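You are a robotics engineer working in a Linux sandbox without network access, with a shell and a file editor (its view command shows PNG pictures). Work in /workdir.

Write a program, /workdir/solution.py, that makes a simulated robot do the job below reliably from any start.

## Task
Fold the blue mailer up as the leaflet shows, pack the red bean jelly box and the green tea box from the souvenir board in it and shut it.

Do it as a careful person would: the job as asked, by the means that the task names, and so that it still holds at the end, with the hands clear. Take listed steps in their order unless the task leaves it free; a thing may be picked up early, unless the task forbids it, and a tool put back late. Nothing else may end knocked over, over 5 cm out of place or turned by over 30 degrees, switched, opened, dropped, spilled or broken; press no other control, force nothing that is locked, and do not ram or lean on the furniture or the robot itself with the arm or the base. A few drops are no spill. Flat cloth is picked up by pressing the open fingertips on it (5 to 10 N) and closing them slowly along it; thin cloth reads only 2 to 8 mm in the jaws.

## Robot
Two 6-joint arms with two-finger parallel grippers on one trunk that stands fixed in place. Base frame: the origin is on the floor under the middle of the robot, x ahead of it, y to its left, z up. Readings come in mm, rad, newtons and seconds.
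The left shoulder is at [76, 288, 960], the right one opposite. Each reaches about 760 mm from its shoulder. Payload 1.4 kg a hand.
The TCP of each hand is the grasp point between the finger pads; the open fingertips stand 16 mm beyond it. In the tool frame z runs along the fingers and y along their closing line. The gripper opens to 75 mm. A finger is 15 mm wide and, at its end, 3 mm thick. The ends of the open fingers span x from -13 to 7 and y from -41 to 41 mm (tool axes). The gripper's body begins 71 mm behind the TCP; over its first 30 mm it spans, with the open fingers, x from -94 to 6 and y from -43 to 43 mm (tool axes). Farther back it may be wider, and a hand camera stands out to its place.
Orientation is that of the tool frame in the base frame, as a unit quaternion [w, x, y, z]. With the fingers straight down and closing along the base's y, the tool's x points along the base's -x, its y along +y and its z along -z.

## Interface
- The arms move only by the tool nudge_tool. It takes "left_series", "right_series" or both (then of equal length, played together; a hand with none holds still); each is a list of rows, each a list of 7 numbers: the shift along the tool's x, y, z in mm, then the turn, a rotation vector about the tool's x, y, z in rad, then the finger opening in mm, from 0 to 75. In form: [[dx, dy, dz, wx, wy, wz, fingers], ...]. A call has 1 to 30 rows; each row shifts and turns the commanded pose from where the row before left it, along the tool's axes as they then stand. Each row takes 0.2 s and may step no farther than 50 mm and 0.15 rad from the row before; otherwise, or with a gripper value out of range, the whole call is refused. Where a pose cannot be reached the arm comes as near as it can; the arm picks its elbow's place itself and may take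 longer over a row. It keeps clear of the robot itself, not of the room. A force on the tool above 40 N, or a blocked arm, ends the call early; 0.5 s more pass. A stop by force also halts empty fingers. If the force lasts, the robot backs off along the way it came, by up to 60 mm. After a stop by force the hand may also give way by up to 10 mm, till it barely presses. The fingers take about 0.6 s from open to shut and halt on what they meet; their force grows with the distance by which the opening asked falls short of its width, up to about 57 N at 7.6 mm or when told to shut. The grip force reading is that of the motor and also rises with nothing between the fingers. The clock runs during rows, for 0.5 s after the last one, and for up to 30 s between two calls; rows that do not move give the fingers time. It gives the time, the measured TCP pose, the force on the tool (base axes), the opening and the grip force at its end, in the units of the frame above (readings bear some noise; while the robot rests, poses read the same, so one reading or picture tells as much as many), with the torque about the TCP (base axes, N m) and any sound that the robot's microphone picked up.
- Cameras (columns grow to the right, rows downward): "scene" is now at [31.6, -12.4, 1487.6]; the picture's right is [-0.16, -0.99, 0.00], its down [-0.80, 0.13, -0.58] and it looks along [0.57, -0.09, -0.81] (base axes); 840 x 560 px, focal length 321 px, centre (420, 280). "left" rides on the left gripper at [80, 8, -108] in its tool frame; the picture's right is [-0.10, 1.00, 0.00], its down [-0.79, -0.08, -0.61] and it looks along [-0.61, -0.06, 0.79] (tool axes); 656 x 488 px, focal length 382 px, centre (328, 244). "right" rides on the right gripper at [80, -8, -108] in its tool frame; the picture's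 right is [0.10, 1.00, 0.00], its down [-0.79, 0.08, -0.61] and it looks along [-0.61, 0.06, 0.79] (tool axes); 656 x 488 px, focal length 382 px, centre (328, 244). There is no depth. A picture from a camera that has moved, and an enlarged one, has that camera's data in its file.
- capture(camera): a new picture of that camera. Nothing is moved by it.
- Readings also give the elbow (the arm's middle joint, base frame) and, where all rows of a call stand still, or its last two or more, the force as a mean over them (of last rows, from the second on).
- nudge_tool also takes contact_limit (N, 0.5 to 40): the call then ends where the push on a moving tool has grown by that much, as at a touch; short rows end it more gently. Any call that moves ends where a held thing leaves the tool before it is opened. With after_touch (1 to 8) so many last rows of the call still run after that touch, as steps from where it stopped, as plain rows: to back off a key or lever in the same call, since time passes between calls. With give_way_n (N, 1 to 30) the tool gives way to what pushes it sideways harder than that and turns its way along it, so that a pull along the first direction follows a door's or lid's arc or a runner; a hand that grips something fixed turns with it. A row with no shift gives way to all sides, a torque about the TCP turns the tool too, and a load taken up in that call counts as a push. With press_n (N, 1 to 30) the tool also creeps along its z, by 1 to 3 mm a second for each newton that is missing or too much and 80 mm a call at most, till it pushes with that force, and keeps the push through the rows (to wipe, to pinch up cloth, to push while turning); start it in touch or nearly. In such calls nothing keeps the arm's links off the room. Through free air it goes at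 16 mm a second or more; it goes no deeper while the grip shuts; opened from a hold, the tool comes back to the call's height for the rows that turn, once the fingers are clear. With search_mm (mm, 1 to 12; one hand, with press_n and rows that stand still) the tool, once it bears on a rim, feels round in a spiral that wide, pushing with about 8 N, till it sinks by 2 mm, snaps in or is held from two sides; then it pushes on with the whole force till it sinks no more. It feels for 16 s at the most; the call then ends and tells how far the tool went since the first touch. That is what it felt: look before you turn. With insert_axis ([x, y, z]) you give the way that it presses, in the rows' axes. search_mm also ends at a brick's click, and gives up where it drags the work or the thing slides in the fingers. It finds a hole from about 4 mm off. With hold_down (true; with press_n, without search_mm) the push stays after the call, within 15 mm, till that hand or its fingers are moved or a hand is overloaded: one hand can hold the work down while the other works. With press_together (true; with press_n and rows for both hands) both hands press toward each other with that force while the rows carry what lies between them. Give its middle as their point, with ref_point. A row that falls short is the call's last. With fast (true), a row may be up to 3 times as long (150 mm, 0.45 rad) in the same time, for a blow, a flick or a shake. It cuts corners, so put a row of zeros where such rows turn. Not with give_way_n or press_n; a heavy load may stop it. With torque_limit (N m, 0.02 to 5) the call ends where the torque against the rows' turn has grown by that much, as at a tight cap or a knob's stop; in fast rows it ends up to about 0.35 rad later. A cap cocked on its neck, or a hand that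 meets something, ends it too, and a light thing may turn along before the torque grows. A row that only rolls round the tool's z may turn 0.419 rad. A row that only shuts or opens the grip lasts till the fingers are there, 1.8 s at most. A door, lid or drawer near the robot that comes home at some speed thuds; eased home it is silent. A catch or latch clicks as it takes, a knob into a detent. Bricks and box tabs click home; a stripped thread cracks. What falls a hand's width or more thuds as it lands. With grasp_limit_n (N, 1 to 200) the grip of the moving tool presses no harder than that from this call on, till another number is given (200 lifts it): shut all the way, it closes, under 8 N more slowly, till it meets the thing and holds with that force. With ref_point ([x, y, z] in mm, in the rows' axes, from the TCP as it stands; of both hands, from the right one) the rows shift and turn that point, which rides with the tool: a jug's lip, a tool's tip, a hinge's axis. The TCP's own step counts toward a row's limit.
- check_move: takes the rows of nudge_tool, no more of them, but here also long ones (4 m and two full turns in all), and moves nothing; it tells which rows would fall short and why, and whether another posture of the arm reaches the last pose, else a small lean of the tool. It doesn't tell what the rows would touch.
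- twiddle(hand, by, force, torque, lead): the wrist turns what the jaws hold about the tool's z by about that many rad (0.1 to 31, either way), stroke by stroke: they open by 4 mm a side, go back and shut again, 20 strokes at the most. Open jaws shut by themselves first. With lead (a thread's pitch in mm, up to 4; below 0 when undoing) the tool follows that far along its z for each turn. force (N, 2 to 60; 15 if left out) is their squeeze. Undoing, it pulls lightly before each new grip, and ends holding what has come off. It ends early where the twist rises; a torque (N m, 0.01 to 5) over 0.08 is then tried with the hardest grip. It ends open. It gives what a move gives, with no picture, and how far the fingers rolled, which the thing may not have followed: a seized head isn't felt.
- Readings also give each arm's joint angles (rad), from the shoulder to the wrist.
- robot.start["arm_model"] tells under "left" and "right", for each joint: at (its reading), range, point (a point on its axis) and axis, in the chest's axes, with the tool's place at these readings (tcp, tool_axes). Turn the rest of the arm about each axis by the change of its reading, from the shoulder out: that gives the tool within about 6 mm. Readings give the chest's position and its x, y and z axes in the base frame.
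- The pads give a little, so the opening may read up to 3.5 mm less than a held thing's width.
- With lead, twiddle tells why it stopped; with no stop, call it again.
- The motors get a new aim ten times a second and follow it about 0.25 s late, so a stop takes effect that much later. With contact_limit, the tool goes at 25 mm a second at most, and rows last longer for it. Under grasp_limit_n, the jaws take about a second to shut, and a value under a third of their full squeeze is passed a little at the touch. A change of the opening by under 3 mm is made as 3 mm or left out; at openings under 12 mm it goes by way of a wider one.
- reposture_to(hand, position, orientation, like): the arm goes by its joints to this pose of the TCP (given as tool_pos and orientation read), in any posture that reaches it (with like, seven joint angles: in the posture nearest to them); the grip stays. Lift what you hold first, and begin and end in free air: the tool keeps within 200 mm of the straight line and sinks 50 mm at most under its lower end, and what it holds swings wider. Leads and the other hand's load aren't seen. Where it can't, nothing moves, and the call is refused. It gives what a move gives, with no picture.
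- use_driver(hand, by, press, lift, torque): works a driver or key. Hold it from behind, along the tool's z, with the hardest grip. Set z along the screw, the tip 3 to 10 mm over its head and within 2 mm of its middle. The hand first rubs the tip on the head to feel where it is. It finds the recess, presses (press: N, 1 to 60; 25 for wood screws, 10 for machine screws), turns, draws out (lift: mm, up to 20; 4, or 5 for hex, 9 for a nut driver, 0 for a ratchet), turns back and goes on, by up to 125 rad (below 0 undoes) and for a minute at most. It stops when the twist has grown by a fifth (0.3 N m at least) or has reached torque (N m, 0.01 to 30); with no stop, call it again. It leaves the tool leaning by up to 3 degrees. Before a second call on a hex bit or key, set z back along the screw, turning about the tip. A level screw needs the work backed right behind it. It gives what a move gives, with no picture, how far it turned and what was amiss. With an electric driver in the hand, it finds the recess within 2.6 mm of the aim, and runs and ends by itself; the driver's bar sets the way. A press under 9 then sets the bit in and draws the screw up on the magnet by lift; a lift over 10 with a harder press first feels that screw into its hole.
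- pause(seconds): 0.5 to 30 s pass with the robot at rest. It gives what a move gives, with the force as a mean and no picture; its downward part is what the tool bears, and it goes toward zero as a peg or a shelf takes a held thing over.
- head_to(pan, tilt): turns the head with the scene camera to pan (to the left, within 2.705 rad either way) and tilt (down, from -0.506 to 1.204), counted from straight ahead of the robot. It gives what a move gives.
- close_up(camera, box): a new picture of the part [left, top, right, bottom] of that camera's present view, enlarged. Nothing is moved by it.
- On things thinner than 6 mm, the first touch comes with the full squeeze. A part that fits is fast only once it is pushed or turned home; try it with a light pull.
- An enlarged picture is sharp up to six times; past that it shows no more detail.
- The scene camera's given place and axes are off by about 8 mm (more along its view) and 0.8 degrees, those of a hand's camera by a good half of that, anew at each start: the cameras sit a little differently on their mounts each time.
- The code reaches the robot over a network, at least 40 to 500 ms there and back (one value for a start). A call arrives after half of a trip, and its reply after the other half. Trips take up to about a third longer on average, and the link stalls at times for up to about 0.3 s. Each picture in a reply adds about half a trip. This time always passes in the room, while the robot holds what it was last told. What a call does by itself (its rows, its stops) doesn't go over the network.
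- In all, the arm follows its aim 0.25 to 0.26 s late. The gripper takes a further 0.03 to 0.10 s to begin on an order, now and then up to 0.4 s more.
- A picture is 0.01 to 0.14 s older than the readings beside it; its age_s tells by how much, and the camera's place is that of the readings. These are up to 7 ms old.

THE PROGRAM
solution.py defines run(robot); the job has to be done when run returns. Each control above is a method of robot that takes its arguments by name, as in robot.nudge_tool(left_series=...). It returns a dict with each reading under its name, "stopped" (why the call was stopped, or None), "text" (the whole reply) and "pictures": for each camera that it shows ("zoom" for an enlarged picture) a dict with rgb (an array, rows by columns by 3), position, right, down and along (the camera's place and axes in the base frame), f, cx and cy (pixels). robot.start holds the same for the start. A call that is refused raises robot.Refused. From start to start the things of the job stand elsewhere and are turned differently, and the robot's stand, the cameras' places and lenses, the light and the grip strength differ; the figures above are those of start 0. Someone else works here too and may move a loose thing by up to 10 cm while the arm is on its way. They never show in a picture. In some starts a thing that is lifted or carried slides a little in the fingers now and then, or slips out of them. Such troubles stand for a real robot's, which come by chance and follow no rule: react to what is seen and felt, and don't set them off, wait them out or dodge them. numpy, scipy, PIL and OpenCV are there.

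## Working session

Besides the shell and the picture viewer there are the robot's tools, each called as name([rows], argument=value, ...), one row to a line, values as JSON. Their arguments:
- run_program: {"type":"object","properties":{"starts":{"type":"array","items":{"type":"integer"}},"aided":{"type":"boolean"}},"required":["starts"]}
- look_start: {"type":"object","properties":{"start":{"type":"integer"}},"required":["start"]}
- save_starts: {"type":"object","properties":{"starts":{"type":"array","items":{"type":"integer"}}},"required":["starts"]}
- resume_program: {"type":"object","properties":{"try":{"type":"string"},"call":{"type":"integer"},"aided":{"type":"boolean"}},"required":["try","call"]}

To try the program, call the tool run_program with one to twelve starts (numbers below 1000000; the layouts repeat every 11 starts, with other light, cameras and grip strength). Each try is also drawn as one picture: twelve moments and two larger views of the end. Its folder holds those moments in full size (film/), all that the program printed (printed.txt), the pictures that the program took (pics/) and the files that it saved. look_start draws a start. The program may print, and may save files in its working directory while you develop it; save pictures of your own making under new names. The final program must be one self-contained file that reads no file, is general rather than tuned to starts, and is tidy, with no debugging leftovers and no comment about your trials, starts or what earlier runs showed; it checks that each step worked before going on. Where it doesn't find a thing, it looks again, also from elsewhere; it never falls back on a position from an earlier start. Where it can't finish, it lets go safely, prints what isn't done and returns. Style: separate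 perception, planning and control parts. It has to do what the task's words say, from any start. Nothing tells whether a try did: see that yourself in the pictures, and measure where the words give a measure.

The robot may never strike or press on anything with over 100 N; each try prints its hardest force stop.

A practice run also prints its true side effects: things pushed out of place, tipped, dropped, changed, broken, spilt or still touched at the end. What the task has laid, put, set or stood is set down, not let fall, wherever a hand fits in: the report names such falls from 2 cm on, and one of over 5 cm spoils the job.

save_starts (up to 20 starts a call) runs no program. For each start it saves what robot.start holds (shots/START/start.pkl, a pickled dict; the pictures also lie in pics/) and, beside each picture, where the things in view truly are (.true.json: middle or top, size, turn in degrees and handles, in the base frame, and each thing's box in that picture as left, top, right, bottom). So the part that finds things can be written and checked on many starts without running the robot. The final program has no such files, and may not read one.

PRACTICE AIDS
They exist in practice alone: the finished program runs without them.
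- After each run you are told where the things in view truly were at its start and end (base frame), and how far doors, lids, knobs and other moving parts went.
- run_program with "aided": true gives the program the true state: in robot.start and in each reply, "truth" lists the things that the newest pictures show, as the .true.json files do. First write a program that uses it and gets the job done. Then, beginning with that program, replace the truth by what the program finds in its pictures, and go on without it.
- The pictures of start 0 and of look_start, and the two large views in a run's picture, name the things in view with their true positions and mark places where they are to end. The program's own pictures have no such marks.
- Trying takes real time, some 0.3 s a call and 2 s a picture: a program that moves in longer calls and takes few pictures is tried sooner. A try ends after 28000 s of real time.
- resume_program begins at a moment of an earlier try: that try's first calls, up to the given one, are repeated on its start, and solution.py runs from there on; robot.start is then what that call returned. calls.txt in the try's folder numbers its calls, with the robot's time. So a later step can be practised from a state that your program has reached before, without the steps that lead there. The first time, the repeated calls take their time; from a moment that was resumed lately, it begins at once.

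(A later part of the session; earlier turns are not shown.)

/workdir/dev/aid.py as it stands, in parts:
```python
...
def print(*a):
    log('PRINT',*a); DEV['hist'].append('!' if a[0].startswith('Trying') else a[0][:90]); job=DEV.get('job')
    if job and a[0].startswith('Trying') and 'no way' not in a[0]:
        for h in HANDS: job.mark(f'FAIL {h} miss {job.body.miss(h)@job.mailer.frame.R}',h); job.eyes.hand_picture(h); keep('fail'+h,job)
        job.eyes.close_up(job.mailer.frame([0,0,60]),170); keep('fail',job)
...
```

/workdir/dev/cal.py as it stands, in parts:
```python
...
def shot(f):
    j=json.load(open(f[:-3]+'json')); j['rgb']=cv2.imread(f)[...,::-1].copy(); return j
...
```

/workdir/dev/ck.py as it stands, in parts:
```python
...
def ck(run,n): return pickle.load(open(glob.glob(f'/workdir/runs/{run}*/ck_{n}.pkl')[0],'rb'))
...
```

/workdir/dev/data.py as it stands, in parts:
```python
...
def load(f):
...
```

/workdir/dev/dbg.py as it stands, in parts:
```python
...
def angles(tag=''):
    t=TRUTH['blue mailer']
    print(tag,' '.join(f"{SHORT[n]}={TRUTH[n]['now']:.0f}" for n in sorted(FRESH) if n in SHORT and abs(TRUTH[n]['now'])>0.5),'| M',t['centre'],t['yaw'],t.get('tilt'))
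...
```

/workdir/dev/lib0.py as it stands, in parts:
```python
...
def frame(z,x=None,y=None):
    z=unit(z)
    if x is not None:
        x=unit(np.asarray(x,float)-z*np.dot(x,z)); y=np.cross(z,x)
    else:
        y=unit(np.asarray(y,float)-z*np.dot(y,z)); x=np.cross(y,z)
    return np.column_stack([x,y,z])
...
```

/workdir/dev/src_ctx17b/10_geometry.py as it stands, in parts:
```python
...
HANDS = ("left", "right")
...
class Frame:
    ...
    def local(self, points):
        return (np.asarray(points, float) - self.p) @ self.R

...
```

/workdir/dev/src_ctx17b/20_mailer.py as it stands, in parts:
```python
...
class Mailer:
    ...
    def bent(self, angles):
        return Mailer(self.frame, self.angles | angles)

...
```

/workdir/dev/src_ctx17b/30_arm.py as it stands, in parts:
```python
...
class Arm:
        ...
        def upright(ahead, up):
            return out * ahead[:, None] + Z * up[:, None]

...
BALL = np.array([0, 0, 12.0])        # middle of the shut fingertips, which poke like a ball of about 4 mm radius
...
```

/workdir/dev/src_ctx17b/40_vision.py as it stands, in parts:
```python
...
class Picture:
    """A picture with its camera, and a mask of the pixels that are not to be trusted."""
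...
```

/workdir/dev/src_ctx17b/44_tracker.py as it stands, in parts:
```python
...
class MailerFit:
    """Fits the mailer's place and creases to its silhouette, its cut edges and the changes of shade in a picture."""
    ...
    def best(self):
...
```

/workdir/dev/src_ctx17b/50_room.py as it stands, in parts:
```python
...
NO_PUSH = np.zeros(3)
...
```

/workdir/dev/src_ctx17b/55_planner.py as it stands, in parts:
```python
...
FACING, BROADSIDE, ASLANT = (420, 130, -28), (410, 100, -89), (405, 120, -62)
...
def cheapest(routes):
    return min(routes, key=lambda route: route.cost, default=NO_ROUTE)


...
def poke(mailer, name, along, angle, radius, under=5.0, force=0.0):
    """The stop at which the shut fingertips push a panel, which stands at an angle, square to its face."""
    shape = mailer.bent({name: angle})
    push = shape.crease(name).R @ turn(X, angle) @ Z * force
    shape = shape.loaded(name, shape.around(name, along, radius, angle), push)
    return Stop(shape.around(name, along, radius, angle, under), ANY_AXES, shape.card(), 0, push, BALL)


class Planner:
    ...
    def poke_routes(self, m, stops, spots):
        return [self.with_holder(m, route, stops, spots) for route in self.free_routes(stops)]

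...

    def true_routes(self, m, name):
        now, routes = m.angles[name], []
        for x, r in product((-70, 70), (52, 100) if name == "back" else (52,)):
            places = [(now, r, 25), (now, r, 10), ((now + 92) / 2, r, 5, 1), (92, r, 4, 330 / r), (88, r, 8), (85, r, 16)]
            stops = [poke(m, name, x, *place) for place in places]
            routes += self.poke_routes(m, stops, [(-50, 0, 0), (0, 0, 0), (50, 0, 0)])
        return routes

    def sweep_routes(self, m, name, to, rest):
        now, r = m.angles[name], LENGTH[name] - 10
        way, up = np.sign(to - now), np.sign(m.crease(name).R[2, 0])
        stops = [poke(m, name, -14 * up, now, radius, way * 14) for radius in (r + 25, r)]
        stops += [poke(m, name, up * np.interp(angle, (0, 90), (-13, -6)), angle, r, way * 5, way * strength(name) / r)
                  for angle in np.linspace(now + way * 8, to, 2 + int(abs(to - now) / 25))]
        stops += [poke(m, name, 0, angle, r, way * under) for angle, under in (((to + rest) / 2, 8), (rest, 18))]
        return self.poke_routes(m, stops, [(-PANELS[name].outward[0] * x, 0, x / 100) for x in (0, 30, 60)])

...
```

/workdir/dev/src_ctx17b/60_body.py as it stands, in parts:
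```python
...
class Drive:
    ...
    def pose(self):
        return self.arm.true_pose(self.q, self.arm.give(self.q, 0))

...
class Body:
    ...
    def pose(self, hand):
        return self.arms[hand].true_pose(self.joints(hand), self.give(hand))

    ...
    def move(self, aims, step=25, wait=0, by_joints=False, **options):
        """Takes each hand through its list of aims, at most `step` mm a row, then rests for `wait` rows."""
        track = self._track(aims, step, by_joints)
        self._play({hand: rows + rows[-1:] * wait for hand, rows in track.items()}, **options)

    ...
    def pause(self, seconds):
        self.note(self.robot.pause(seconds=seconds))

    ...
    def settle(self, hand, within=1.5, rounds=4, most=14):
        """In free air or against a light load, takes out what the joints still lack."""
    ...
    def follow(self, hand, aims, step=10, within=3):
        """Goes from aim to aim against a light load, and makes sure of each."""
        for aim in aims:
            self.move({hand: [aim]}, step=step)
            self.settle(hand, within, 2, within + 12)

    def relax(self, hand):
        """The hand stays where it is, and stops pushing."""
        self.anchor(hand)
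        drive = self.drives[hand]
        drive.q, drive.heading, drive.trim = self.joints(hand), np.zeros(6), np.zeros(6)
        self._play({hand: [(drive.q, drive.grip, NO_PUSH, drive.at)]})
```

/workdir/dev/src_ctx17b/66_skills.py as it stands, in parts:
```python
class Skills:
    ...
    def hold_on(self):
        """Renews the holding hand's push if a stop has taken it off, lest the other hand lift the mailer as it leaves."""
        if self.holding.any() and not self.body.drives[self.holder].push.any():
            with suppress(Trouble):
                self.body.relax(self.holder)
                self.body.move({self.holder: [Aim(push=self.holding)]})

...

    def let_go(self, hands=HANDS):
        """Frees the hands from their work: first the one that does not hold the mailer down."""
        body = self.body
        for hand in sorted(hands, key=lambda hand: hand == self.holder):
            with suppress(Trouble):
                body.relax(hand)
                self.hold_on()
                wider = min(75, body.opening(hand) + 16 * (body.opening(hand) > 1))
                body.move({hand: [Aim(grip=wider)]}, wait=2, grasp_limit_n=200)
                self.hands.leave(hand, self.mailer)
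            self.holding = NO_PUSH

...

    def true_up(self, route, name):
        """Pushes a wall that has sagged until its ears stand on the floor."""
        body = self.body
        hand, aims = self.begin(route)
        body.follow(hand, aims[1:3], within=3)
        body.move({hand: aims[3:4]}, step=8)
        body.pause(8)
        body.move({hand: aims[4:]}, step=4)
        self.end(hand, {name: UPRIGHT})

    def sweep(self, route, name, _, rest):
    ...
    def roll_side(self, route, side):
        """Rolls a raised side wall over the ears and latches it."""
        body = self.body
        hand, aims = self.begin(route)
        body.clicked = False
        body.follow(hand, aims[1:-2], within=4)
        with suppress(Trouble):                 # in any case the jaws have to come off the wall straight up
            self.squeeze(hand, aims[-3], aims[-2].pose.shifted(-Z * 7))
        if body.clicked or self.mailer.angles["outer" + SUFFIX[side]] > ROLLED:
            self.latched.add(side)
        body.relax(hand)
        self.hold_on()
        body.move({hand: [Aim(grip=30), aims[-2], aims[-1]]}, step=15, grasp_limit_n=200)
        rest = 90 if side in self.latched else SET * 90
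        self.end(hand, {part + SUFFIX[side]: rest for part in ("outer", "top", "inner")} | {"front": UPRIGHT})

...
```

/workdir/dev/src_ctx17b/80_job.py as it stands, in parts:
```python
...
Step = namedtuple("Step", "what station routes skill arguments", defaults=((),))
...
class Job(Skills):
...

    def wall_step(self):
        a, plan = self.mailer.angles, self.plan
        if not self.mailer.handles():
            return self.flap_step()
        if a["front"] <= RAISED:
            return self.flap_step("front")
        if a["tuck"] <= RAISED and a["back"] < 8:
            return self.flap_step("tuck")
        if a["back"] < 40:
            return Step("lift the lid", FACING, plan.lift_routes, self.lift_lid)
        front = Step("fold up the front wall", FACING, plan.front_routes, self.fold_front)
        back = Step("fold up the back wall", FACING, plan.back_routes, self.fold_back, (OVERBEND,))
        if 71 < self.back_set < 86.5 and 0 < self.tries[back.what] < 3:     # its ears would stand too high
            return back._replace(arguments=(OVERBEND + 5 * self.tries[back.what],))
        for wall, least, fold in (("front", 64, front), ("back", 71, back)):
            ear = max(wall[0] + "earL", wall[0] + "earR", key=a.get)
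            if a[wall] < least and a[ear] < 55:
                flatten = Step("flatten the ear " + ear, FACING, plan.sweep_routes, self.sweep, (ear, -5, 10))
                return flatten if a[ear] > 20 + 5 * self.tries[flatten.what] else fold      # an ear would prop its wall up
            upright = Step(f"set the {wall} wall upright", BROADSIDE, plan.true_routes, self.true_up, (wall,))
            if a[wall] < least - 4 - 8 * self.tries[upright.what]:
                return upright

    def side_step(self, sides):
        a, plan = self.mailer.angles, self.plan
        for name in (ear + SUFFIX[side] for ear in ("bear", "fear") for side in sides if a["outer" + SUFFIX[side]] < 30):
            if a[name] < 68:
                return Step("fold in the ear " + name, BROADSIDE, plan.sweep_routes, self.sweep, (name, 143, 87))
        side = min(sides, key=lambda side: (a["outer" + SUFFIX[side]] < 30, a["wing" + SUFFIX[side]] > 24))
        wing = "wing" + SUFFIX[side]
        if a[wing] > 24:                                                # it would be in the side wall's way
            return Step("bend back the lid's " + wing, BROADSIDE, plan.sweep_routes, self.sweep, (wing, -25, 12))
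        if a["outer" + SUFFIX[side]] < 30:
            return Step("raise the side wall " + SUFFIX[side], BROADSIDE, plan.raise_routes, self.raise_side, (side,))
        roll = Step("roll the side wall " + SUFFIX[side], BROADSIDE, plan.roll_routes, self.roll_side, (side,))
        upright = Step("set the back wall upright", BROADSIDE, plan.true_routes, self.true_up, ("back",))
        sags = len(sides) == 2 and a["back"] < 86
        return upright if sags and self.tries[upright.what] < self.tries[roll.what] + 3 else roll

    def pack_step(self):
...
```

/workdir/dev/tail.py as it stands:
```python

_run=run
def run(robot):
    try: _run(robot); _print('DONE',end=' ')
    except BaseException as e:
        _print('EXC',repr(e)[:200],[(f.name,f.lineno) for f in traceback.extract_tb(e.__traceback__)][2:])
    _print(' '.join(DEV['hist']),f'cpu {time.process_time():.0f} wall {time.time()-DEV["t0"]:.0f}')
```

```bash
cd /workdir && python - <<'E'
def edit(f,*pairs):
    s=open(f).read()
    for a,b in pairs:
        assert s.count(a)==1,a
        s=s.replace(a,b)
    open(f,'w').write(s)
s=open('src/55_planner.py').read()
old=s[s.index("    def true_routes"):s.index("    def sweep_routes")]
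edit('src/55_planner.py',(old,'''    def true_routes(self, m, name, firmly):
        now, routes = m.angles[name], []
        to, depth, moment = (92, 4, 330) if firmly else (89, 5, 0)
        way = math.copysign(1, to - now)
        for x, r in product((-70, 70), (52,) * firmly + (100,) * (name == "back")):
            places = [(now, 25, 0), (now, 10, 0), ((now + to) / 2, 5, firmly), (to, depth, moment / r)]
            places += [(to - 4 * way, 8, 0), (to - 7 * way, 16, 0)]
            stops = [poke(m, name, x, angle, r, way * under, force) for angle, under, force in places]
            routes += self.poke_routes(m, stops, [(-50, 0, 0), (0, 0, 0), (50, 0, 0)])
        return routes

'''))
edit('src/66_skills.py',('''    def true_up(self, route, name):
        """Pushes a wall that has sagged until its ears stand on the floor."""
''','''    def true_up(self, route, name, firmly):
        """Keeps a leaning wall upright for a while; firmly, it is pushed on until its ears stand on the floor."""
'''),('''        body.move({hand: aims[3:4]}, step=8)
        body.pause(8)
''','''        body.move({hand: aims[3:4]}, step=8)
        if not firmly:
            body.settle(hand, 1)
        body.pause(8)
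'''),('''        body.clicked = False
        body.follow(hand, aims[1:-2], within=4)
''','''        body.clicked = False
        for k, aim in enumerate(aims[1:-2]):
            try:
                body.follow(hand, [aim], within=4)
            except Trouble:
                self.back_out(hand, aims[k::-1])
                raise
'''),('''    def let_go(self, hands=HANDS):
''','''    def back_out(self, hand, aims):
        """Takes a hand that is held up out of the card by the way it came."""
        self.body.relax(hand)
        self.hold_on()
        self.body.move({hand: [aim._replace(push=NO_PUSH) for aim in aims]}, step=12)

    def let_go(self, hands=HANDS):
'''))
edit('src/80_job.py',('''    def wall_step(self):
''','''    def upright_step(self, wall):
        springs_back = wall == "front" or bool(self.back_set < 90)
        return Step(f"set the {wall} wall upright", BROADSIDE, self.plan.true_routes, self.true_up, (wall, springs_back))

    def wall_step(self):
'''),('''            upright = Step(f"set the {wall} wall upright", BROADSIDE, plan.true_routes, self.true_up, (wall,))
''','''            upright = self.upright_step(wall)
'''),('''        upright = Step("set the back wall upright", BROADSIDE, plan.true_routes, self.true_up, ("back",))
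        sags = len(sides) == 2 and a["back"] < 86
        return upright if sags and self.tries[upright.what] < self.tries[roll.what] + 3 else roll
''','''        upright = self.upright_step("back")
        leans = not 86 <= a["back"] <= 92.3 - 0.45 * min(a["lid"], 5)    # the side wall would catch on an ear or on the wing
        return upright if len(sides) == 2 and leans and self.tries[upright.what] < 2 * self.tries[roll.what] + 3 else roll
'''))
E
cat > /tmp/g.py <<'E'
exec(open('/workdir/dev/ck.py').read())
import json
from PIL import Image
for s,n,pics in ((4004,189,(245,)),(4007,194,(236,))):
    job,T,G=ck(f'098_start{s}',n); m=job.mailer
    for k in pics:
        f=f'/workdir/runs/097_start{s}/pics/{k}_zoom'; shot=json.load(open(f+'.json')); shot['rgb']=np.array(Image.open(f+'.png').convert('RGB'))
        p=Picture(shot); p.camera=p.camera@job.eyes.askew
        m,share=MailerFit(p,[m]).best(); print(s,k,round(share,2),m.angles['back'],m.angles['lid'])
for d in sorted(glob.glob('/workdir/runs/09[1-8]_*')):
    try: L=open(d+'/log.txt').read()
    except: continue
    for n in re.findall(r'STEP set the back wall upright: .*#(\d+) t=\d+\n(?!  SLIDE)',L)[:1]:
        job,T,G=pickle.load(open(f'{d}/ck_{n}.pkl','rb')); m=job.mailer; job.room.slack=0
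        def one(m,firm):
            r=cheapest(job.plan.true_routes(m,'back',firm)); return f"{r.hand and r.hand[0]} {r.cost:.1f} {r.aims and m.frame.local(r.aims[3].pose(BALL)).round()}"
        print(d[-13:],re.search(rf'upright: (.*) #{n}',L)[1],'|',one(m,True),'|',one(m,False),'|',one(m.bent({'back':93}),False))
E
python /tmp/g.py; grep -n "^BALL\|^TIP" src/*.py
```

```text
4004 245 0.81 93.22269334058025 -0.8009576167887502
4007 236 0.83 91.95119626978538 0.7779602082823924
091_start2000 right -0.2 -0.2 | r -0.2 [ 70.  57. 102.] | r -0.3 [ 70.  63. 101.] | l -0.1 [-70.  53. 102.]
091_start3001 right 6.9 6.9 | r 6.9 [ 70.  57. 102.] | r 7.4 [ 70.  63. 101.] | r 1.2 [ 70.  53. 102.]
091_start3002 right 1.3 1.3 | r 1.3 [ 70.  57. 102.] | r 0.2 [ 70.  63. 101.] | r 0.8 [ 70.  53. 102.]
091_start3003 right 6.0 6.0 | r 6.0 [ 70.  57. 102.] | r 6.0 [ 70.  63. 101.] | r 4.8 [ 70.  53. 102.]
091_start3004 right 5.1 5.1 | r 5.1 [ 70.  57. 102.] | r 5.0 [ 70.  63. 101.] | r 4.8 [ 70.  53. 102.]
091_start3005 right 0.9 0.9 | r 0.9 [ 70.  57. 102.] | r -0.1 [ 70.  63. 101.] | r 0.8 [ 70.  53. 102.]
091_start3006 right 7.9 7.9 | r 7.9 [70. 59. 54.] | l inf [] | l 8.9 [-70.  53. 102.]
091_start3007 right 3.8 3.8 | r 3.8 [70. 59. 54.] | r 1.0 [ 70.  63. 101.] | r 4.8 [ 70.  53. 102.]
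091_start3008 right 1.9 1.9 | r 1.9 [ 70.  57. 102.] | r 1.2 [ 70.  63. 101.] | r 4.8 [ 70.  53. 102.]
091_start3009 right 0.8 0.8 | r 0.8 [ 70.  57. 102.] | r -0.2 [ 70.  63. 101.] | r 6.0 [ 70.  53. 102.]
091_start3012 right -0.2 -0.2 | r -0.2 [ 70.  57. 102.] | r -0.3 [ 70.  63. 101.] | r 0.5 [ 70.  53. 102.]
092_start2000 right 2.9 2.9 | r 2.9 [ 70.  57. 102.] | r -0.2 [ 70.  63. 101.] | r 5.6 [ 70.  53. 102.]
092_start3012 right -0.2 -0.2 | r -0.2 [ 70.  57. 102.] | r -0.2 [ 70.  63. 101.] | r 1.2 [ 70.  53. 102.]
092_start3013 right 0.8 0.8 | r 0.8 [ 70.  57. 102.] | r -0.2 [ 70.  63. 101.] | r 0.9 [ 70.  53. 102.]
092_start3014 right 4.8 4.8 | r 4.8 [ 70.  57. 102.] | r 5.2 [ 70.  63. 101.] | r 8.1 [ 70.  53. 102.]
092_start3015 right 3.3 3.3 | r 3.3 [ 70.  57. 102.] | r 2.4 [ 70.  63. 101.] | r 8.1 [ 70.  53. 102.]
092_start3016 right 1.1 1.1 | r 1.1 [ 70.  57. 102.] | r 0.5 [ 70.  63. 101.] | r 4.8 [ 70.  53. 102.]
092_start3017 right 2.5 2.5 | r 2.5 [ 70.  57. 102.] | r 1.8 [ 70.  63. 101.] | r 0.8 [ 70.  53. 102.]
092_start3023 right -0.2 -0.2 | r -0.2 [ 70.  57. 102.] | r -0.2 [ 70.  63. 101.] | r 15.9 [ 70.  53. 102.]
093_start3016 right -0.1 -0.1 | r -0.1 [ 70.  57. 102.] | r -0.3 [ 70.  63. 101.] | r 1.7 [ 70.  53. 102.]
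093_start3017 right 3.8 3.8 | r 3.8 [70. 59. 54.] | r 3.1 [ 70.  63. 101.] | r 0.8 [ 70.  53. 102.]
093_start3018 right 1.4 1.4 | r 1.4 [ 70.  57. 102.] | r 0.3 [ 70.  63. 101.] | r 4.7 [ 70.  53. 102.]
093_start3019 right 2.8 2.8 | r 2.8 [ 70.  57. 102.] | r 0.3 [ 70.  63. 101.] | r 4.9 [ 70.  53. 102.]
093_start3022 right -0.2 -0.2 | r -0.2 [ 70.  57. 102.] | r -0.2 [ 70.  63. 101.] | l inf [-70.  53. 102.]
093_start3024 right -0.0 -0.0 | r -0.0 [ 70.  57. 102.] | r -0.2 [ 70.  63. 101.] | r -0.0 [ 70.  53. 102.]
094_start3016 right 1.1 1.1 | r 1.1 [ 70.  57. 102.] | r 0.6 [ 70.  63. 101.] | r 3.8 [ 70.  53. 102.]
094_start3017 right 5.3 5.3 | r 5.3 [ 70.  57. 102.] | r 2.5 [ 70.  63. 101.] | r 4.8 [ 70.  53. 102.]
094_start3018 right 6.1 6.1 | r 6.1 [ 70.  57. 102.] | r 4.7 [ 70.  63. 101.] | r 10.7 [ 70.  53. 102.]
094_start3022 right 1.5 1.5 | r 1.5 [ 70.  57. 102.] | r 0.8 [ 70.  63. 101.] | r 4.9 [ 70.  53. 102.]
094_start3023 right 4.8 4.8 | r 4.8 [ 70.  57. 102.] | r -0.2 [ 70.  63. 101.] | r 5.5 [ 70.  53. 102.]
094_start3024 right 4.5 4.5 | r 4.5 [ 70.  57. 102.] | r 4.9 [ 70.  63. 101.] | r 5.5 [ 70.  53. 102.]
098_start4004 right 2.8 2.8 | r 2.8 [ 70.  57. 102.] | r 1.3 [ 70.  63. 101.] | r 4.8 [ 70.  53. 102.]
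098_start4007 right 1.9 1.9 | r 1.9 [ 70.  57. 102.] | r 1.1 [ 70.  63. 101.] | r 10.3 [ 70.  53. 102.]
src/30_arm.py:131:TIP = np.array([0, 0, 16.0])
src/30_arm.py:132:BALL = np.array([0, 0, 12.0])        # middle of the shut fingertips, which poke like a ball of about 4 mm radius
```

```bash
cd /workdir && ls && ls src dev | head -150 && wc -l src/*.py && cat dev/e48.py && cat dev/mk.sh
```

```text
__pycache__
dev
pics
runs
shots
solution.py
src
start0
tmp
dev:
aid.py
aid_088.py
cal.py
cal1.py
cal2.py
cal3.py
cal_0.pkl
cal_1.pkl
cal_10.pkl
calx.py
ck.py
cmp.py
data.py
dbg.py
draw.py
e1.py
e10.py
e11.py
e12.py
e13.py
e14.py
e15.py
e16.py
e17.py
e18.py
e19.py
e2.py
e20.py
e21.py
e22.py
e23.py
e24.py
e25.py
e26.py
e27.py
e28.py
e29.py
e3.py
e30.py
e31.py
e32.py
e33.py
e34.py
e35.py
e4.py
e40.py
e41.py
e42.py
e43.py
e44.py
e45.py
e46.py
e47.py
e48.py
e49.py
e5.py
e6.py
e7.py
e8.py
e9.py
fail.py
fr1.py
gds.py
geo.py
job_ctx5.py
job_ctx7a.py
job_ctx7b.py
job_ctx7c.py
job_ctx8a.py
job_ctx9a.py
job_ctx9b.py
kp.py
last.sh
lg.py
lib0.py
lift_pinch.py
lint.py
lk.py
mk.sh
mock.py
mockall.sh
mon.sh
mont.py
ob.py
ob2.py
off.py
ops.py
sag.py
sag2.py
show.py
sol_088.py
sol_090.py
sol_097.py
src_ctx10a
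src_ctx11a
src_ctx12a
src_ctx13a
src_ctx14a
src_ctx15a
src_ctx16a
src_ctx17a
src_ctx17b
sub.py
tail.py
tip1.py
top.py
trk.py
util.py
verify.py
why.py

src:
10_geometry.py
20_mailer.py
30_arm.py
40_vision.py
42_scene.py
43_goods.py
44_tracker.py
46_eyes.py
50_room.py
55_planner.py
60_body.py
62_hands.py
66_skills.py
80_job.py
   107 src/10_geometry.py
   159 src/20_mailer.py
   165 src/30_arm.py
   149 src/40_vision.py
    59 src/42_scene.py
    67 src/43_goods.py
   199 src/44_tracker.py
   126 src/46_eyes.py
   356 src/50_room.py
   373 src/55_planner.py
   202 src/60_body.py
    51 src/62_hands.py
   342 src/66_skills.py
   231 src/80_job.py
  2586 total
DEV['marks']=True; DEV['cap']=3000
def _n(self): return self.tries["roll the side wall R"]
_sq=Skills.squeeze
def _q(self,hand,astride,low):
    if _n(self)!=1: return _sq(self,hand,astride,low)
    self.body.move({hand:[Aim(low.shifted(-Z*15),25,NO_PUSH)]},step=8,contact_limit=0.5)
Skills.squeeze=_q
_f2=Body.follow
def _f(self,hand,aims,**k):
    if _n(DEV['job'])!=2: return _f2(self,hand,aims,**k)
    _f2(self,hand,aims[:-1],**k)
    self.move({hand:[aims[-1],Aim(aims[-1].pose.shifted(-Z*25))]},step=8,contact_limit=0.5)
Body.follow=_f
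def _stop(self): raise Halt
Job.pack_step=_stop
def run(robot):
    job=resume(robot,'094_start3018',458); job.holding=NO_PUSH
    while step:=job.next_step():
        try: job.attempt(step)
        except Trouble as t: print(f"Trying to {step.what}: {t}"); job.let_go()
        job.look()
#!/bin/bash
cd /workdir; cat src/[1-8]*.py dev/aid.py "$@" dev/tail.py > solution.py; python -m py_compile solution.py
```

```bash
cd /workdir && cat src/80_job.py src/66_skills.py
```

```text
# ---------------------------------------------------------------------------
# The job: look, and do the first thing that is not yet as the leaflet shows
# ---------------------------------------------------------------------------
TRIES = 7

Step = namedtuple("Step", "what station routes skill arguments", defaults=((),))


def survey(eyes, hands, mailer):
    """Calibrates both arms on the flat blank; returns the blank as the arms find it."""
    body, guess, sightings = eyes.body, mailer.frame, []
    for hand in body.nearest_hands(guess.p):
        for pose in survey_poses(body.arms[hand], hands.room, mailer, hands.solid(hand)):
            if body.arms[hand].solve(pose)[1] < 0.07:
                continue
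            hands.travel(hand, pose, 75, mailer)
            picture = eyes.hand_picture(hand)
            camera, information, share = register_blank(picture, mailer.frame.inverse() @ picture.camera,
                                                        (50, 40, 30, 20, 12, 8, 5, 3, 3), np.array([8.0, 15]))
            if share > 0.5:
                sightings.append(Sighting(hand, body.joints(hand), body.give(hand), picture.mount, camera, information))
                mailer = Mailer(calibrate(body.arms, sightings, guess))
        if sum(sighting.hand == hand for sighting in sightings) < 4:
            raise Trouble(f"the {hand} hand's camera did not find the mailer")
        hands.park(hand, mailer)
    return mailer


def get_ready(eyes, hands):
    """Finds the blank, calibrates the arms and the scene camera on it, and maps the table."""
    for hand in HANDS:
        hands.park(hand, Mailer(Frame()))
    seen = eyes.find_blank()
    before = eyes.view_of_blank(seen)
    hands.room = Room(seen.frame.p[2])
    hands.room.things = balls(map_table(eyes.whole, seen)[1] + Z * 25, 20)
    blank = survey(eyes, hands, seen)
    after = eyes.view_of_blank(seen)
    card = seen.frame.local(seen.card().points)
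    if not before or not after or np.abs(before.local(card) - after.local(card)).max() > 4:
        raise Trouble("the flat mailer did not lie still")
    eyes.align(blank.frame @ before.towards(after, 0.5))
    outline, rims = map_table(eyes.scene_picture(), blank)
    hands.room = Room(blank.frame.p[2], outline)
    hands.room.things = balls(rims + Z * 8, 0)
    return Job(eyes, hands, blank)


class Job(Skills):
    """Chooses each step from how the mailer and the boxes are seen to stand, so that a step that failed is done again."""

    def __init__(self, eyes, hands, mailer):
        super().__init__(eyes, hands, mailer)
        self.room, self.seen = hands.room, mailer
        self.loose = dict.fromkeys(GOODS)   # each box that is not packed, as last seen
        self.packed = {}                    # each packed box's corners in the mailer's frame
        self.back_set = 0.0                 # the back wall's best angle so far; it won't stay at a greater one
        self.tries, self.slides, self.dead_ends = Counter(), Counter(), Counter()
        self.plan = Planner(self.room, self.body.arms, self.tries)

    def look(self):
        self.clear()
        self.mailer = self.seen = self.eyes.find_mailer(self.mailer, self.seen)
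        self.back_set = max(self.back_set, self.mailer.angles["back"])
        self.latched = {side for side in self.latched if self.mailer.angles["outer" + SUFFIX[side]] > ROLLED}
        if len(self.latched) == 2:
            self.look_for_goods()

    def look_for_goods(self):
        m = self.mailer
        for name, last in list(self.loose.items()):
            if last and self.eyes.is_screened(last, m) and not self.tries[PACK + name]:
                continue
            likely = [m.frame.p, last.frame.p] if last else []
            good = self.eyes.find_good(name, likely, self.room.top(), m) or self.look_from_hands(name, likely)
            self.loose[name] = good
            if good and m.holds(good.frame.p):
                corners = m.frame.local(good.corners())
                leaves_room = corners[:, 1].min() > -47 and np.abs(corners[:, 0]).max() < 78        # for the lid's flaps
                if leaves_room or self.tries[PACK + name] > 3:
                    self.packed[name] = corners
                    del self.loose[name]

    def look_from_hands(self, name, likely):
        """Looks for a box with the hands' cameras, which also see into the mailer and behind it."""
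        m = self.mailer
        behind = m.frame.p + unit(m.frame.p * (X + Y)) * 150
        for spot in likely[::-1] + [behind, m.frame.p - Y * 300, m.frame.p + Y * 300]:
            for hand in self.body.nearest_hands(spot):
                with suppress(Trouble):
                    pose = viewpoint(self.body.arms[hand], self.room, m, self.hands.solid(hand), spot)
                    self.hands.travel(hand, pose, 75, m)
                    good = good_in(self.eyes.hand_picture(hand), name, self.room.top(), m)
                    self.clear()
                    if good:
                        return good
                    break

    def flap_step(self, name=None):
        """Raises a flap, or whichever is best for sliding the mailer by it."""
        station, name = FACING if name else None, name or self.plan.next_handle(self.mailer)
        return Step(RAISE + name, station, self.plan.prise_routes, self.prise, (name,))

    def upright_step(self, wall):
        springs_back = wall == "front" or bool(self.back_set < 90)
        return Step(f"set the {wall} wall upright", BROADSIDE, self.plan.true_routes, self.true_up, (wall, springs_back))

    def wall_step(self):
        a, plan = self.mailer.angles, self.plan
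        if not self.mailer.handles():
            return self.flap_step()
        if a["front"] <= RAISED:
            return self.flap_step("front")
        if a["tuck"] <= RAISED and a["back"] < 8:
            return self.flap_step("tuck")
        if a["back"] < 40:
            return Step("lift the lid", FACING, plan.lift_routes, self.lift_lid)
        front = Step("fold up the front wall", FACING, plan.front_routes, self.fold_front)
        back = Step("fold up the back wall", FACING, plan.back_routes, self.fold_back, (OVERBEND,))
        if 71 < self.back_set < 86.5 and 0 < self.tries[back.what] < 3:     # its ears would stand too high
            return back._replace(arguments=(OVERBEND + 5 * self.tries[back.what],))
        for wall, least, fold in (("front", 64, front), ("back", 71, back)):
            ear = max(wall[0] + "earL", wall[0] + "earR", key=a.get)
            if a[wall] < least and a[ear] < 55:
                flatten = Step("flatten the ear " + ear, FACING, plan.sweep_routes, self.sweep, (ear, -5, 10))
                return flatten if a[ear] > 20 + 5 * self.tries[flatten.what] else fold      # an ear would prop its wall up
            upright = self.upright_step(wall)
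            if a[wall] < least - 4 - 8 * self.tries[upright.what]:
                return upright

    def side_step(self, sides):
        a, plan = self.mailer.angles, self.plan
        for name in (ear + SUFFIX[side] for ear in ("bear", "fear") for side in sides if a["outer" + SUFFIX[side]] < 30):
            if a[name] < 68:
                return Step("fold in the ear " + name, BROADSIDE, plan.sweep_routes, self.sweep, (name, 143, 87))
        side = min(sides, key=lambda side: (a["outer" + SUFFIX[side]] < 30, a["wing" + SUFFIX[side]] > 24))
        wing = "wing" + SUFFIX[side]
        if a[wing] > 24:                                                # it would be in the side wall's way
            return Step("bend back the lid's " + wing, BROADSIDE, plan.sweep_routes, self.sweep, (wing, -25, 12))
        if a["outer" + SUFFIX[side]] < 30:
            return Step("raise the side wall " + SUFFIX[side], BROADSIDE, plan.raise_routes, self.raise_side, (side,))
        roll = Step("roll the side wall " + SUFFIX[side], BROADSIDE, plan.roll_routes, self.roll_side, (side,))
        upright = self.upright_step("back")
        leans = not 86 <= a["back"] <= 92.3 - 0.45 * min(a["lid"], 5)    # the side wall would catch on an ear or on the wing
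        return upright if len(sides) == 2 and leans and self.tries[upright.what] < 2 * self.tries[roll.what] + 3 else roll

    def pack_step(self):
        a, plan = self.mailer.angles, self.plan
        if a["lid"] > 14 and a["tuck"] < 52 and (self.loose or min(a["wingL"], a["wingR"]) < 60):
            return Step("open the lid", ASLANT, plan.open_routes, self.open_lid)
        for good in filter(None, self.loose.values()):
            berth = plan.berth(self.mailer, good, self.loose.values(), self.packed.values())
            return Step(PACK + good.name, ASLANT, plan.pack_routes, self.pack, (good, berth))
        if self.loose:
            raise Trouble("could not find the " + " or the ".join(self.loose))

    def lid_step(self):
        m, a, plan = self.mailer, self.mailer.angles, self.plan
        _, y, z = m.frame.local(m.around("tuck", 0, LENGTH["tuck"], a["tuck"]))
        if y > -56 and z < 66:                                          # the tuck flap's edge is behind the front wall
            shut = Step("shut the lid", None, plan.shut_routes, self.shut)
            return None if self.pressed_home and a["lid"] >= (87 if self.tries[shut.what] < 2 else 82) else shut
        for name in ("wingL", "wingR"):
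            if a[name] < 86 and a["lid"] < 20:
                return Step("fold in the lid's " + name, ASLANT, plan.wing_routes, self.sweep, (name, 162, 98))
        if a["tuck"] < 52:
            return Step("bend the tuck flap", ASLANT, plan.bend_routes, self.bend_tuck)
        return Step("tuck the lid in", ASLANT, plan.tuck_routes, self.tuck_in)

    def next_step(self):
        sides = [side for side in (-1, 1) if side not in self.latched]
        if sides:
            return len(sides) == 2 and self.wall_step() or self.side_step(sides)
        return self.pack_step() or self.lid_step()

    def attempt(self, step):
        """Does a step, or first slides the mailer to where the arms can do it."""
        m, slides = self.mailer, self.slides[step.what]
        self.room.slack = 6 * self.dead_ends[step.what]
        route = cheapest(step.routes(m, *step.arguments))
        cost = route.cost + self.plan.awkwardness(m, [m.frame], 0)[0]
        if step.station and cost > 8 + 2 * slides and slides < TRIES:
            way = self.plan.better_way(m, step, cost + 6 - 3 * slides)
            if way:
                self.slides[step.what] += 1
                route, end = self.plan.slide_route(m, way)
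                return self.slide(route, end) if math.isfinite(route.cost) else self.attempt(self.flap_step())
        self.tries[step.what] += 1
        if not math.isfinite(route.cost):
            self.dead_ends[step.what] += 1
            raise Trouble("no way was found")
        step.skill(route, *step.arguments)

    def work(self):
        self.look_for_goods()
        self.look()
        while step := self.next_step():
            if self.tries[step.what] >= TRIES:
                raise Trouble("could not " + step.what)
            try:
                self.attempt(step)
            except Trouble as trouble:
                print(f"Trying to {step.what}: {trouble}")
                self.jams[step.what] += "force" in str(trouble)
                self.let_go()
            self.look()

    def undone(self):
        parts = ["the mailer is not folded up"] * (len(self.latched) < 2)
        return ", ".join(parts + [f"the {name} is not packed" for name in self.loose] + ["the lid is not shut"])


def run(robot):
    body = Body(robot)
    eyes, hands = Eyes(body), Hands(body, Room(USUAL_TABLE + 60))
    job = Job(eyes, hands, Mailer(Frame()))
    try:
        for _ in range(3):
            try:
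                job = get_ready(eyes, hands)
                break
            except Trouble as trouble:
                print(f"Trying to survey the flat mailer: {trouble}")
        else:
            raise Trouble("could not survey the flat mailer")
        job.work()
        print("The mailer is folded up, packed and shut.")
    except (Trouble, robot.Refused) as trouble:
        job.let_go()
        job.clear()
        print(f"Gave up ({trouble}): {job.undone()}.")
class Skills:
    """What the hands can do with the mailer. Each skill carries out one planned route and notes what it meant to change."""

    def __init__(self, eyes, hands, mailer):
        self.eyes, self.hands, self.body = eyes, hands, hands.body
        self.mailer = mailer
        self.latched, self.pressed_home = set(), False
        self.jams = Counter()               # how often each step was stopped by force
        self.holder, self.holding, self.parting = "right", NO_PUSH, []      # the holding hand, its push, its way off
        self.doubted = np.zeros(3)          # where a hand's camera last missed a box

    # Taking hold and letting go.

    def take(self, hand, aims):
        """Pinches a flap: over it, astride it, and with it in line with the fingers."""
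        body = self.body
        self.hands.reach(hand, aims[0], self.mailer)
        body.settle(hand)
        body.move({hand: [aims[1]]}, step=10, grasp_limit_n=200)
        body.move({hand: [Aim(grip=aims[1].grip - 15 if aims[1].grip > 26 else 0)]}, wait=1)
        body.move({hand: [aims[2]]}, step=10, wait=1)
        if body.opening(hand) < 1:
            raise Trouble("the flap is not between the fingers")

    def hold_for(self, route):
        """Holds the mailer for a route; returns the working hand and its aims."""
        _, hand, aims, hold = route
        self.holder = OTHER[hand]
        if len(hold) == 1:
            self.hands.reach(self.holder, hold[0], self.mailer, exactly=True)
        else:
            self.take(self.holder, hold)
            self.body.move({self.holder: hold[3:4]})
            self.mailer = self.mailer.bent({"front": UPRIGHT})
        self.holding, self.parting = self.body.drives[self.holder].push, hold[4:]
        drift = self.body.miss(self.holder) * (X + Y)
        self.mailer = self.mailer.moved(self.mailer.frame.shifted(drift))
        return hand, [aim._replace(pose=aim.pose.shifted(drift)) for aim in aims]

    def hold_on(self):
        """Renews the holding hand's push if a stop has taken it off, lest the other hand lift the mailer as it leaves."""
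        if self.holding.any() and not self.body.drives[self.holder].push.any():
            with suppress(Trouble):
                self.body.relax(self.holder)
                self.body.move({self.holder: [Aim(push=self.holding)]})

    def begin(self, route):
        """Holds the mailer and brings the working hand to its first aim."""
        hand, aims = self.hold_for(route)
        self.hands.reach(hand, aims[0], self.mailer)
        self.body.settle(hand)
        return hand, aims

    def leave(self, hand, angles):
        self.mailer = self.mailer.bent(angles)
        self.hands.leave(hand, self.mailer)

    def end(self, hand, angles):
        """Takes first the working hand and then the holding one off the mailer."""
        self.leave(hand, angles)
        self.holding = NO_PUSH
        if self.parting:
            self.body.relax(self.holder)
            self.body.move({self.holder: [Aim(grip=self.parting[0].grip), Aim(), *self.parting]}, step=10)
        self.hands.leave(self.holder, self.mailer)

    def back_out(self, hand, aims):
        """Takes a hand that is held up out of the card by the way it came."""
        self.body.relax(hand)
        self.hold_on()
        self.body.move({hand: [aim._replace(push=NO_PUSH) for aim in aims]}, step=12)

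    def let_go(self, hands=HANDS):
        """Frees the hands from their work: first the one that does not hold the mailer down."""
        body = self.body
        for hand in sorted(hands, key=lambda hand: hand == self.holder):
            with suppress(Trouble):
                body.relax(hand)
                self.hold_on()
                wider = min(75, body.opening(hand) + 16 * (body.opening(hand) > 1))
                body.move({hand: [Aim(grip=wider)]}, wait=2, grasp_limit_n=200)
                self.hands.leave(hand, self.mailer)
            self.holding = NO_PUSH

    def clear(self):
        """Parks both arms; one may have to make way for the other."""
        waiting = [OTHER[self.holder], self.holder]
        for _ in range(4):
            for hand in list(waiting):
                with suppress(Trouble):
                    self.hands.park(hand, self.mailer)
                    waiting.remove(hand)
            if not waiting:
                return
            self.let_go(waiting)

    def slide(self, route, end):
        """Slides the mailer over the table by a raised flap."""
        body = self.body
        _, hand, aims, _ = route
        self.take(hand, aims)
        body.move({hand: aims[3:-2]}, step=20)
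        body.settle(hand, 4, 2, math.inf)
        self.mailer = self.mailer.moved(end)
        body.relax(hand)
        body.move({hand: [aims[-2]._replace(grip=aims[-2].grip - 12), *aims[-2:]]}, step=10)
        self.hands.leave(hand, self.mailer)

    # The front and back walls and their ears.

    def prise(self, route, name):
        """Raises a flat panel: one fingertip presses beside the crease, the other takes the edge, and the hand rolls."""
        body = self.body
        _, hand, aims, _ = route
        self.hands.reach(hand, aims[0], self.mailer, exactly=True)
        share = body.press(hand, aims[1].push * Z, 36 - 3 * self.jams[RAISE + name])
        aims = [aim._replace(push=aim.push * share) for aim in aims]
        body.move({hand: [aims[1]]}, wait=1, grasp_limit_n=12)
        body.move({hand: [Aim(grip=0)]}, wait=2)
        snug = max(body.opening(hand), LENGTH[name]) - 5.5
        body.move({hand: [aim._replace(grip=grip) for aim, grip in zip(aims[2:], (0, 0, snug, snug))]}, step=22)
        last = body.drives[hand].pose
        away = last.shifted(Z * 5 - last.R[:, 2] * 10)
        body.move({hand: [Aim(last, 75, NO_PUSH), Aim(away)]}, step=8, grasp_limit_n=200)
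        self.leave(hand, {name: 19})

    def lift_lid(self, route):
        """Takes the lid by its raised tuck flap and draws it up, taut, so that the back wall rises with it."""
        body = self.body
        hand, aims = self.hold_for(route)
        self.take(hand, aims)
        body.move({hand: aims[3:6]}, step=12)
        body.move({hand: aims[6:-4]}, step=12)
        body.move({hand: [Aim(push=NO_PUSH)]})
        body.pause(8)
        body.move({hand: aims[-4:]}, step=15)
        self.end(hand, {"back": 66, "tuck": 5})

    def overbend(self, hand, name, bend, way, under):
        """Presses a wall, whose ears by now bear on the side panels, just so far over and keeps it there for a while."""
        body, force, held = self.body, 8, 0
        while held < 5:
            body.move({hand: [Aim(push=way * force)]}, wait=5)
            _, y, z = self.mailer.crease(name).local(body.pose(hand)(body.drives[hand].at))
            lack = bend - math.degrees(math.atan2(z, y) + under / math.hypot(y, z))
            if force > 8 and lack > 24:         # an ear props it up: more force would only slide the fingers down it
                return body.pause(6)
            held += lack < 2.5 or force == 19 or held > 0
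            force = np.clip(force + np.clip(lack - 1, -4, 2.5), 3, 19)

    def fold_front(self, route):
        """Takes the raised front wall by its edge, folds it right over and presses it down."""
        body = self.body
        _, hand, aims, _ = route
        self.take(hand, aims)
        body.move({hand: aims[3:8]}, step=20)
        body.move({hand: aims[8:11]}, step=15, wait=1, grasp_limit_n=8)
        self.overbend(hand, "front", OVERBEND, -Z, 1.5)
        body.move({hand: aims[11:]}, step=10, grasp_limit_n=200)
        self.leave(hand, {"front": 78})

    def fold_back(self, route, bend):
        """A fingertip pushes the back wall over from behind, so far that it springs back no more than to upright."""
        body = self.body
        hand, aims = self.begin(route)
        body.follow(hand, aims[1:2], within=4)
        body.move({hand: aims[2:-3]}, step=15)
        self.overbend(hand, "back", bend, unit(unit(aims[-4].push) - Z), 4)
        body.move({hand: aims[-3:]}, step=15)
        self.end(hand, {"back": SET * OVERBEND})

    def true_up(self, route, name, firmly):
        """Keeps a leaning wall upright for a while; firmly, it is pushed on until its ears stand on the floor."""
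        body = self.body
        hand, aims = self.begin(route)
        body.follow(hand, aims[1:3], within=3)
        body.move({hand: aims[3:4]}, step=8)
        if not firmly:
            body.settle(hand, 1)
        body.pause(8)
        body.move({hand: aims[4:]}, step=4)
        self.end(hand, {name: UPRIGHT})

    def sweep(self, route, name, _, rest):
        """A fingertip sweeps an ear or a wing round, past the angle at which it is to rest."""
        body = self.body
        hand, aims = self.begin(route)
        body.follow(hand, aims[1:-2], within=4)
        body.pause(8)
        body.move({hand: aims[-2:]}, step=10)
        self.end(hand, {name: rest})

    # The side walls.

    def raise_side(self, route, side):
        """One hand tips the mailer up by its front wall, so that a fingertip of the other gets under a side wall."""
        body, up = self.body, self.mailer.frame.R @ [0, 4, 30]
        hand, aims = self.begin(route)
        down = body.drives[self.holder].pose
        body.move({self.holder: [Aim(push=NO_PUSH), Aim(down.shifted(up))]}, step=8)
        body.settle(self.holder, 3, 4, 25)
        body.follow(hand, aims[1:2])
        body.move({hand: aims[2:3], self.holder: [Aim(down), Aim(push=-Z * 8)]}, step=6)
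        body.move({hand: aims[3:-2]}, step=12)
        body.pause(8)
        body.move({hand: aims[-2:]}, step=12)
        self.end(hand, {"outer" + SUFFIX[side]: 50})

    def squeeze(self, hand, astride, low):
        """Squeezes a rolled side wall and pushes it down until its tabs click home."""
        body = self.body
        for attempt in range(3):
            if attempt:
                body.relax(hand)
                body.move({hand: [Aim(grip=30), astride._replace(push=-Z * 4 * attempt)]}, wait=1, grasp_limit_n=200)
            body.move({hand: [Aim(low, 10, -Z * 4), Aim(grip=0)]}, step=8, wait=2)
            if not body.clicked and body.opening(hand) < 11:
                body.move({hand: [Aim(), Aim(), Aim(push=-Z * 20)]}, wait=5, grasp_limit_n=7)
            if body.clicked:
                return

    def roll_side(self, route, side):
        """Rolls a raised side wall over the ears and latches it."""
        body = self.body
        hand, aims = self.begin(route)
        body.clicked = False
        for k, aim in enumerate(aims[1:-2]):
            try:
                body.follow(hand, [aim], within=4)
            except Trouble:
                self.back_out(hand, aims[k::-1])
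                raise
        with suppress(Trouble):                 # in any case the jaws have to come off the wall straight up
            self.squeeze(hand, aims[-3], aims[-2].pose.shifted(-Z * 7))
        if body.clicked or self.mailer.angles["outer" + SUFFIX[side]] > ROLLED:
            self.latched.add(side)
        body.relax(hand)
        self.hold_on()
        body.move({hand: [Aim(grip=30), aims[-2], aims[-1]]}, step=15, grasp_limit_n=200)
        rest = 90 if side in self.latched else SET * 90
        self.end(hand, {part + SUFFIX[side]: rest for part in ("outer", "top", "inner")} | {"front": UPRIGHT})

    # The boxes.

    def pick(self, hand, aims, good):
        body = self.body
        self.hands.reach(hand, aims[0], self.mailer)
        body.settle(hand)
        trusted = self.mailer.holds(good.frame.p) or np.linalg.norm(good.frame.p - self.doubted) < 5
        if not trusted and not self.eyes.is_under_hand(hand, good):
            self.doubted = good.frame.p
            raise Trouble("the box is not where it was seen")
        body.follow(hand, aims[1:2], within=2)
        body.move({hand: [Aim(grip=min(aims[1].grip, max(good.size[1:]) + 14))]})
        body.move({hand: [Aim(grip=0)]}, wait=9, grasp_limit_n=6)

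    def check_held(self, hand, good):
        if not 12 < self.body.opening(hand) < max(good.size[1:]) + 10:
            raise Trouble("the box is not in the fingers as it should be")

    def set_down(self, hand, pose):
        body = self.body
        body.move({hand: [Aim(pose), Aim(push=-Z * 3)]}, step=6)
        release = Aim(pose, min(75, body.opening(hand) + 10), NO_PUSH)
        body.move({hand: [release, Aim(), Aim(), Aim(pose.shifted(Z * 80))]}, step=10, grasp_limit_n=200)

    def pack(self, route, good, _):
        """Takes a box gently by its sides and sets it down in the mailer, or back where it was if it can't get there."""
        m, body = self.mailer, self.body
        _, hand, aims, _ = route
        self.pick(hand, aims, good)
        off = Frame(aims[1].pose.local(body.pose(hand).p) * (X + Z))
        taken, lifted, gate, over, low, berth = (aim.pose @ off for aim in aims[1:7])
        load = taken.local(good.skin())
        try:
            self.check_held(hand, good)
            body.move({hand: [Aim(lifted)]}, step=12, wait=2)
            self.check_held(hand, good)
            self.hands.carry(hand, gate, load, m)
            for pose in (over, low):
                self.check_held(hand, good)
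                body.follow(hand, [Aim(pose)], within=2)
            self.check_held(hand, good)
        except Trouble:
            if body.opening(hand) > 12:
                body.relax(hand)
                body.move({hand: [Aim(body.pose(hand).shifted(Z * (gate.p[2] - body.pose(hand).p[2])))]}, step=12)
                self.hands.carry(hand, lifted, load, m)
                self.set_down(hand, taken)
            raise
        self.set_down(hand, berth)
        self.hands.leave(hand, m)

    # The lid.

    def open_lid(self, route):
        """Takes a lid that leans over the mailer by its tuck flap and sets it upright."""
        body = self.body
        hand, aims = self.hold_for(route)
        self.take(hand, aims)
        body.move({hand: aims[3:-2]}, step=15)
        body.pause(4)
        body.move({hand: aims[-2:]}, step=10)
        self.end(hand, {"lid": 0})

    def bend_tuck(self, route):
        """The jaws turn the tuck flap as far as the wrist allows, then open and push its edge on round."""
        body = self.body
        hand, aims = self.hold_for(route)
        self.take(hand, aims)
        body.move({hand: aims[3:6]}, step=15)
        body.pause(6)
        body.move({hand: aims[6:8]}, step=15, wait=1)
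        for aim in aims[8:12]:
            body.move({hand: [aim]}, step=8)
        body.settle(hand, 3, 2, 25)
        body.pause(4)
        body.move({hand: aims[12:]}, step=10)
        self.end(hand, TUCK_BENT)

    def tuck_in(self, route):
        """The jaws, astride the lid's front edge, squeeze the tuck flap in and lead it down behind the front wall."""
        body = self.body
        hand, aims = self.begin(route)
        body.follow(hand, aims[1:-2], within=2.5)
        body.pause(5)
        body.move({hand: aims[-2:]}, step=8)
        self.end(hand, {"lid": 68, "tuck": 104})

    def shut(self, route):
        """Presses the lid home."""
        body = self.body
        _, hand, aims, _ = route
        self.hands.reach(hand, aims[0], self.mailer)
        body.settle(hand)
        body.move({hand: [aims[1], aims[2]._replace(push=-Z * 4), Aim(push=-Z * 12)]}, step=6, wait=3)
        self.pressed_home = self.mailer.frame.local(body.pose(hand)(TIP))[2] < 72
        body.pause(8)
        body.move({hand: [Aim(push=NO_PUSH), aims[3]]}, step=8)
        self.leave(hand, {"lid": 90, "tuck": 90})
```

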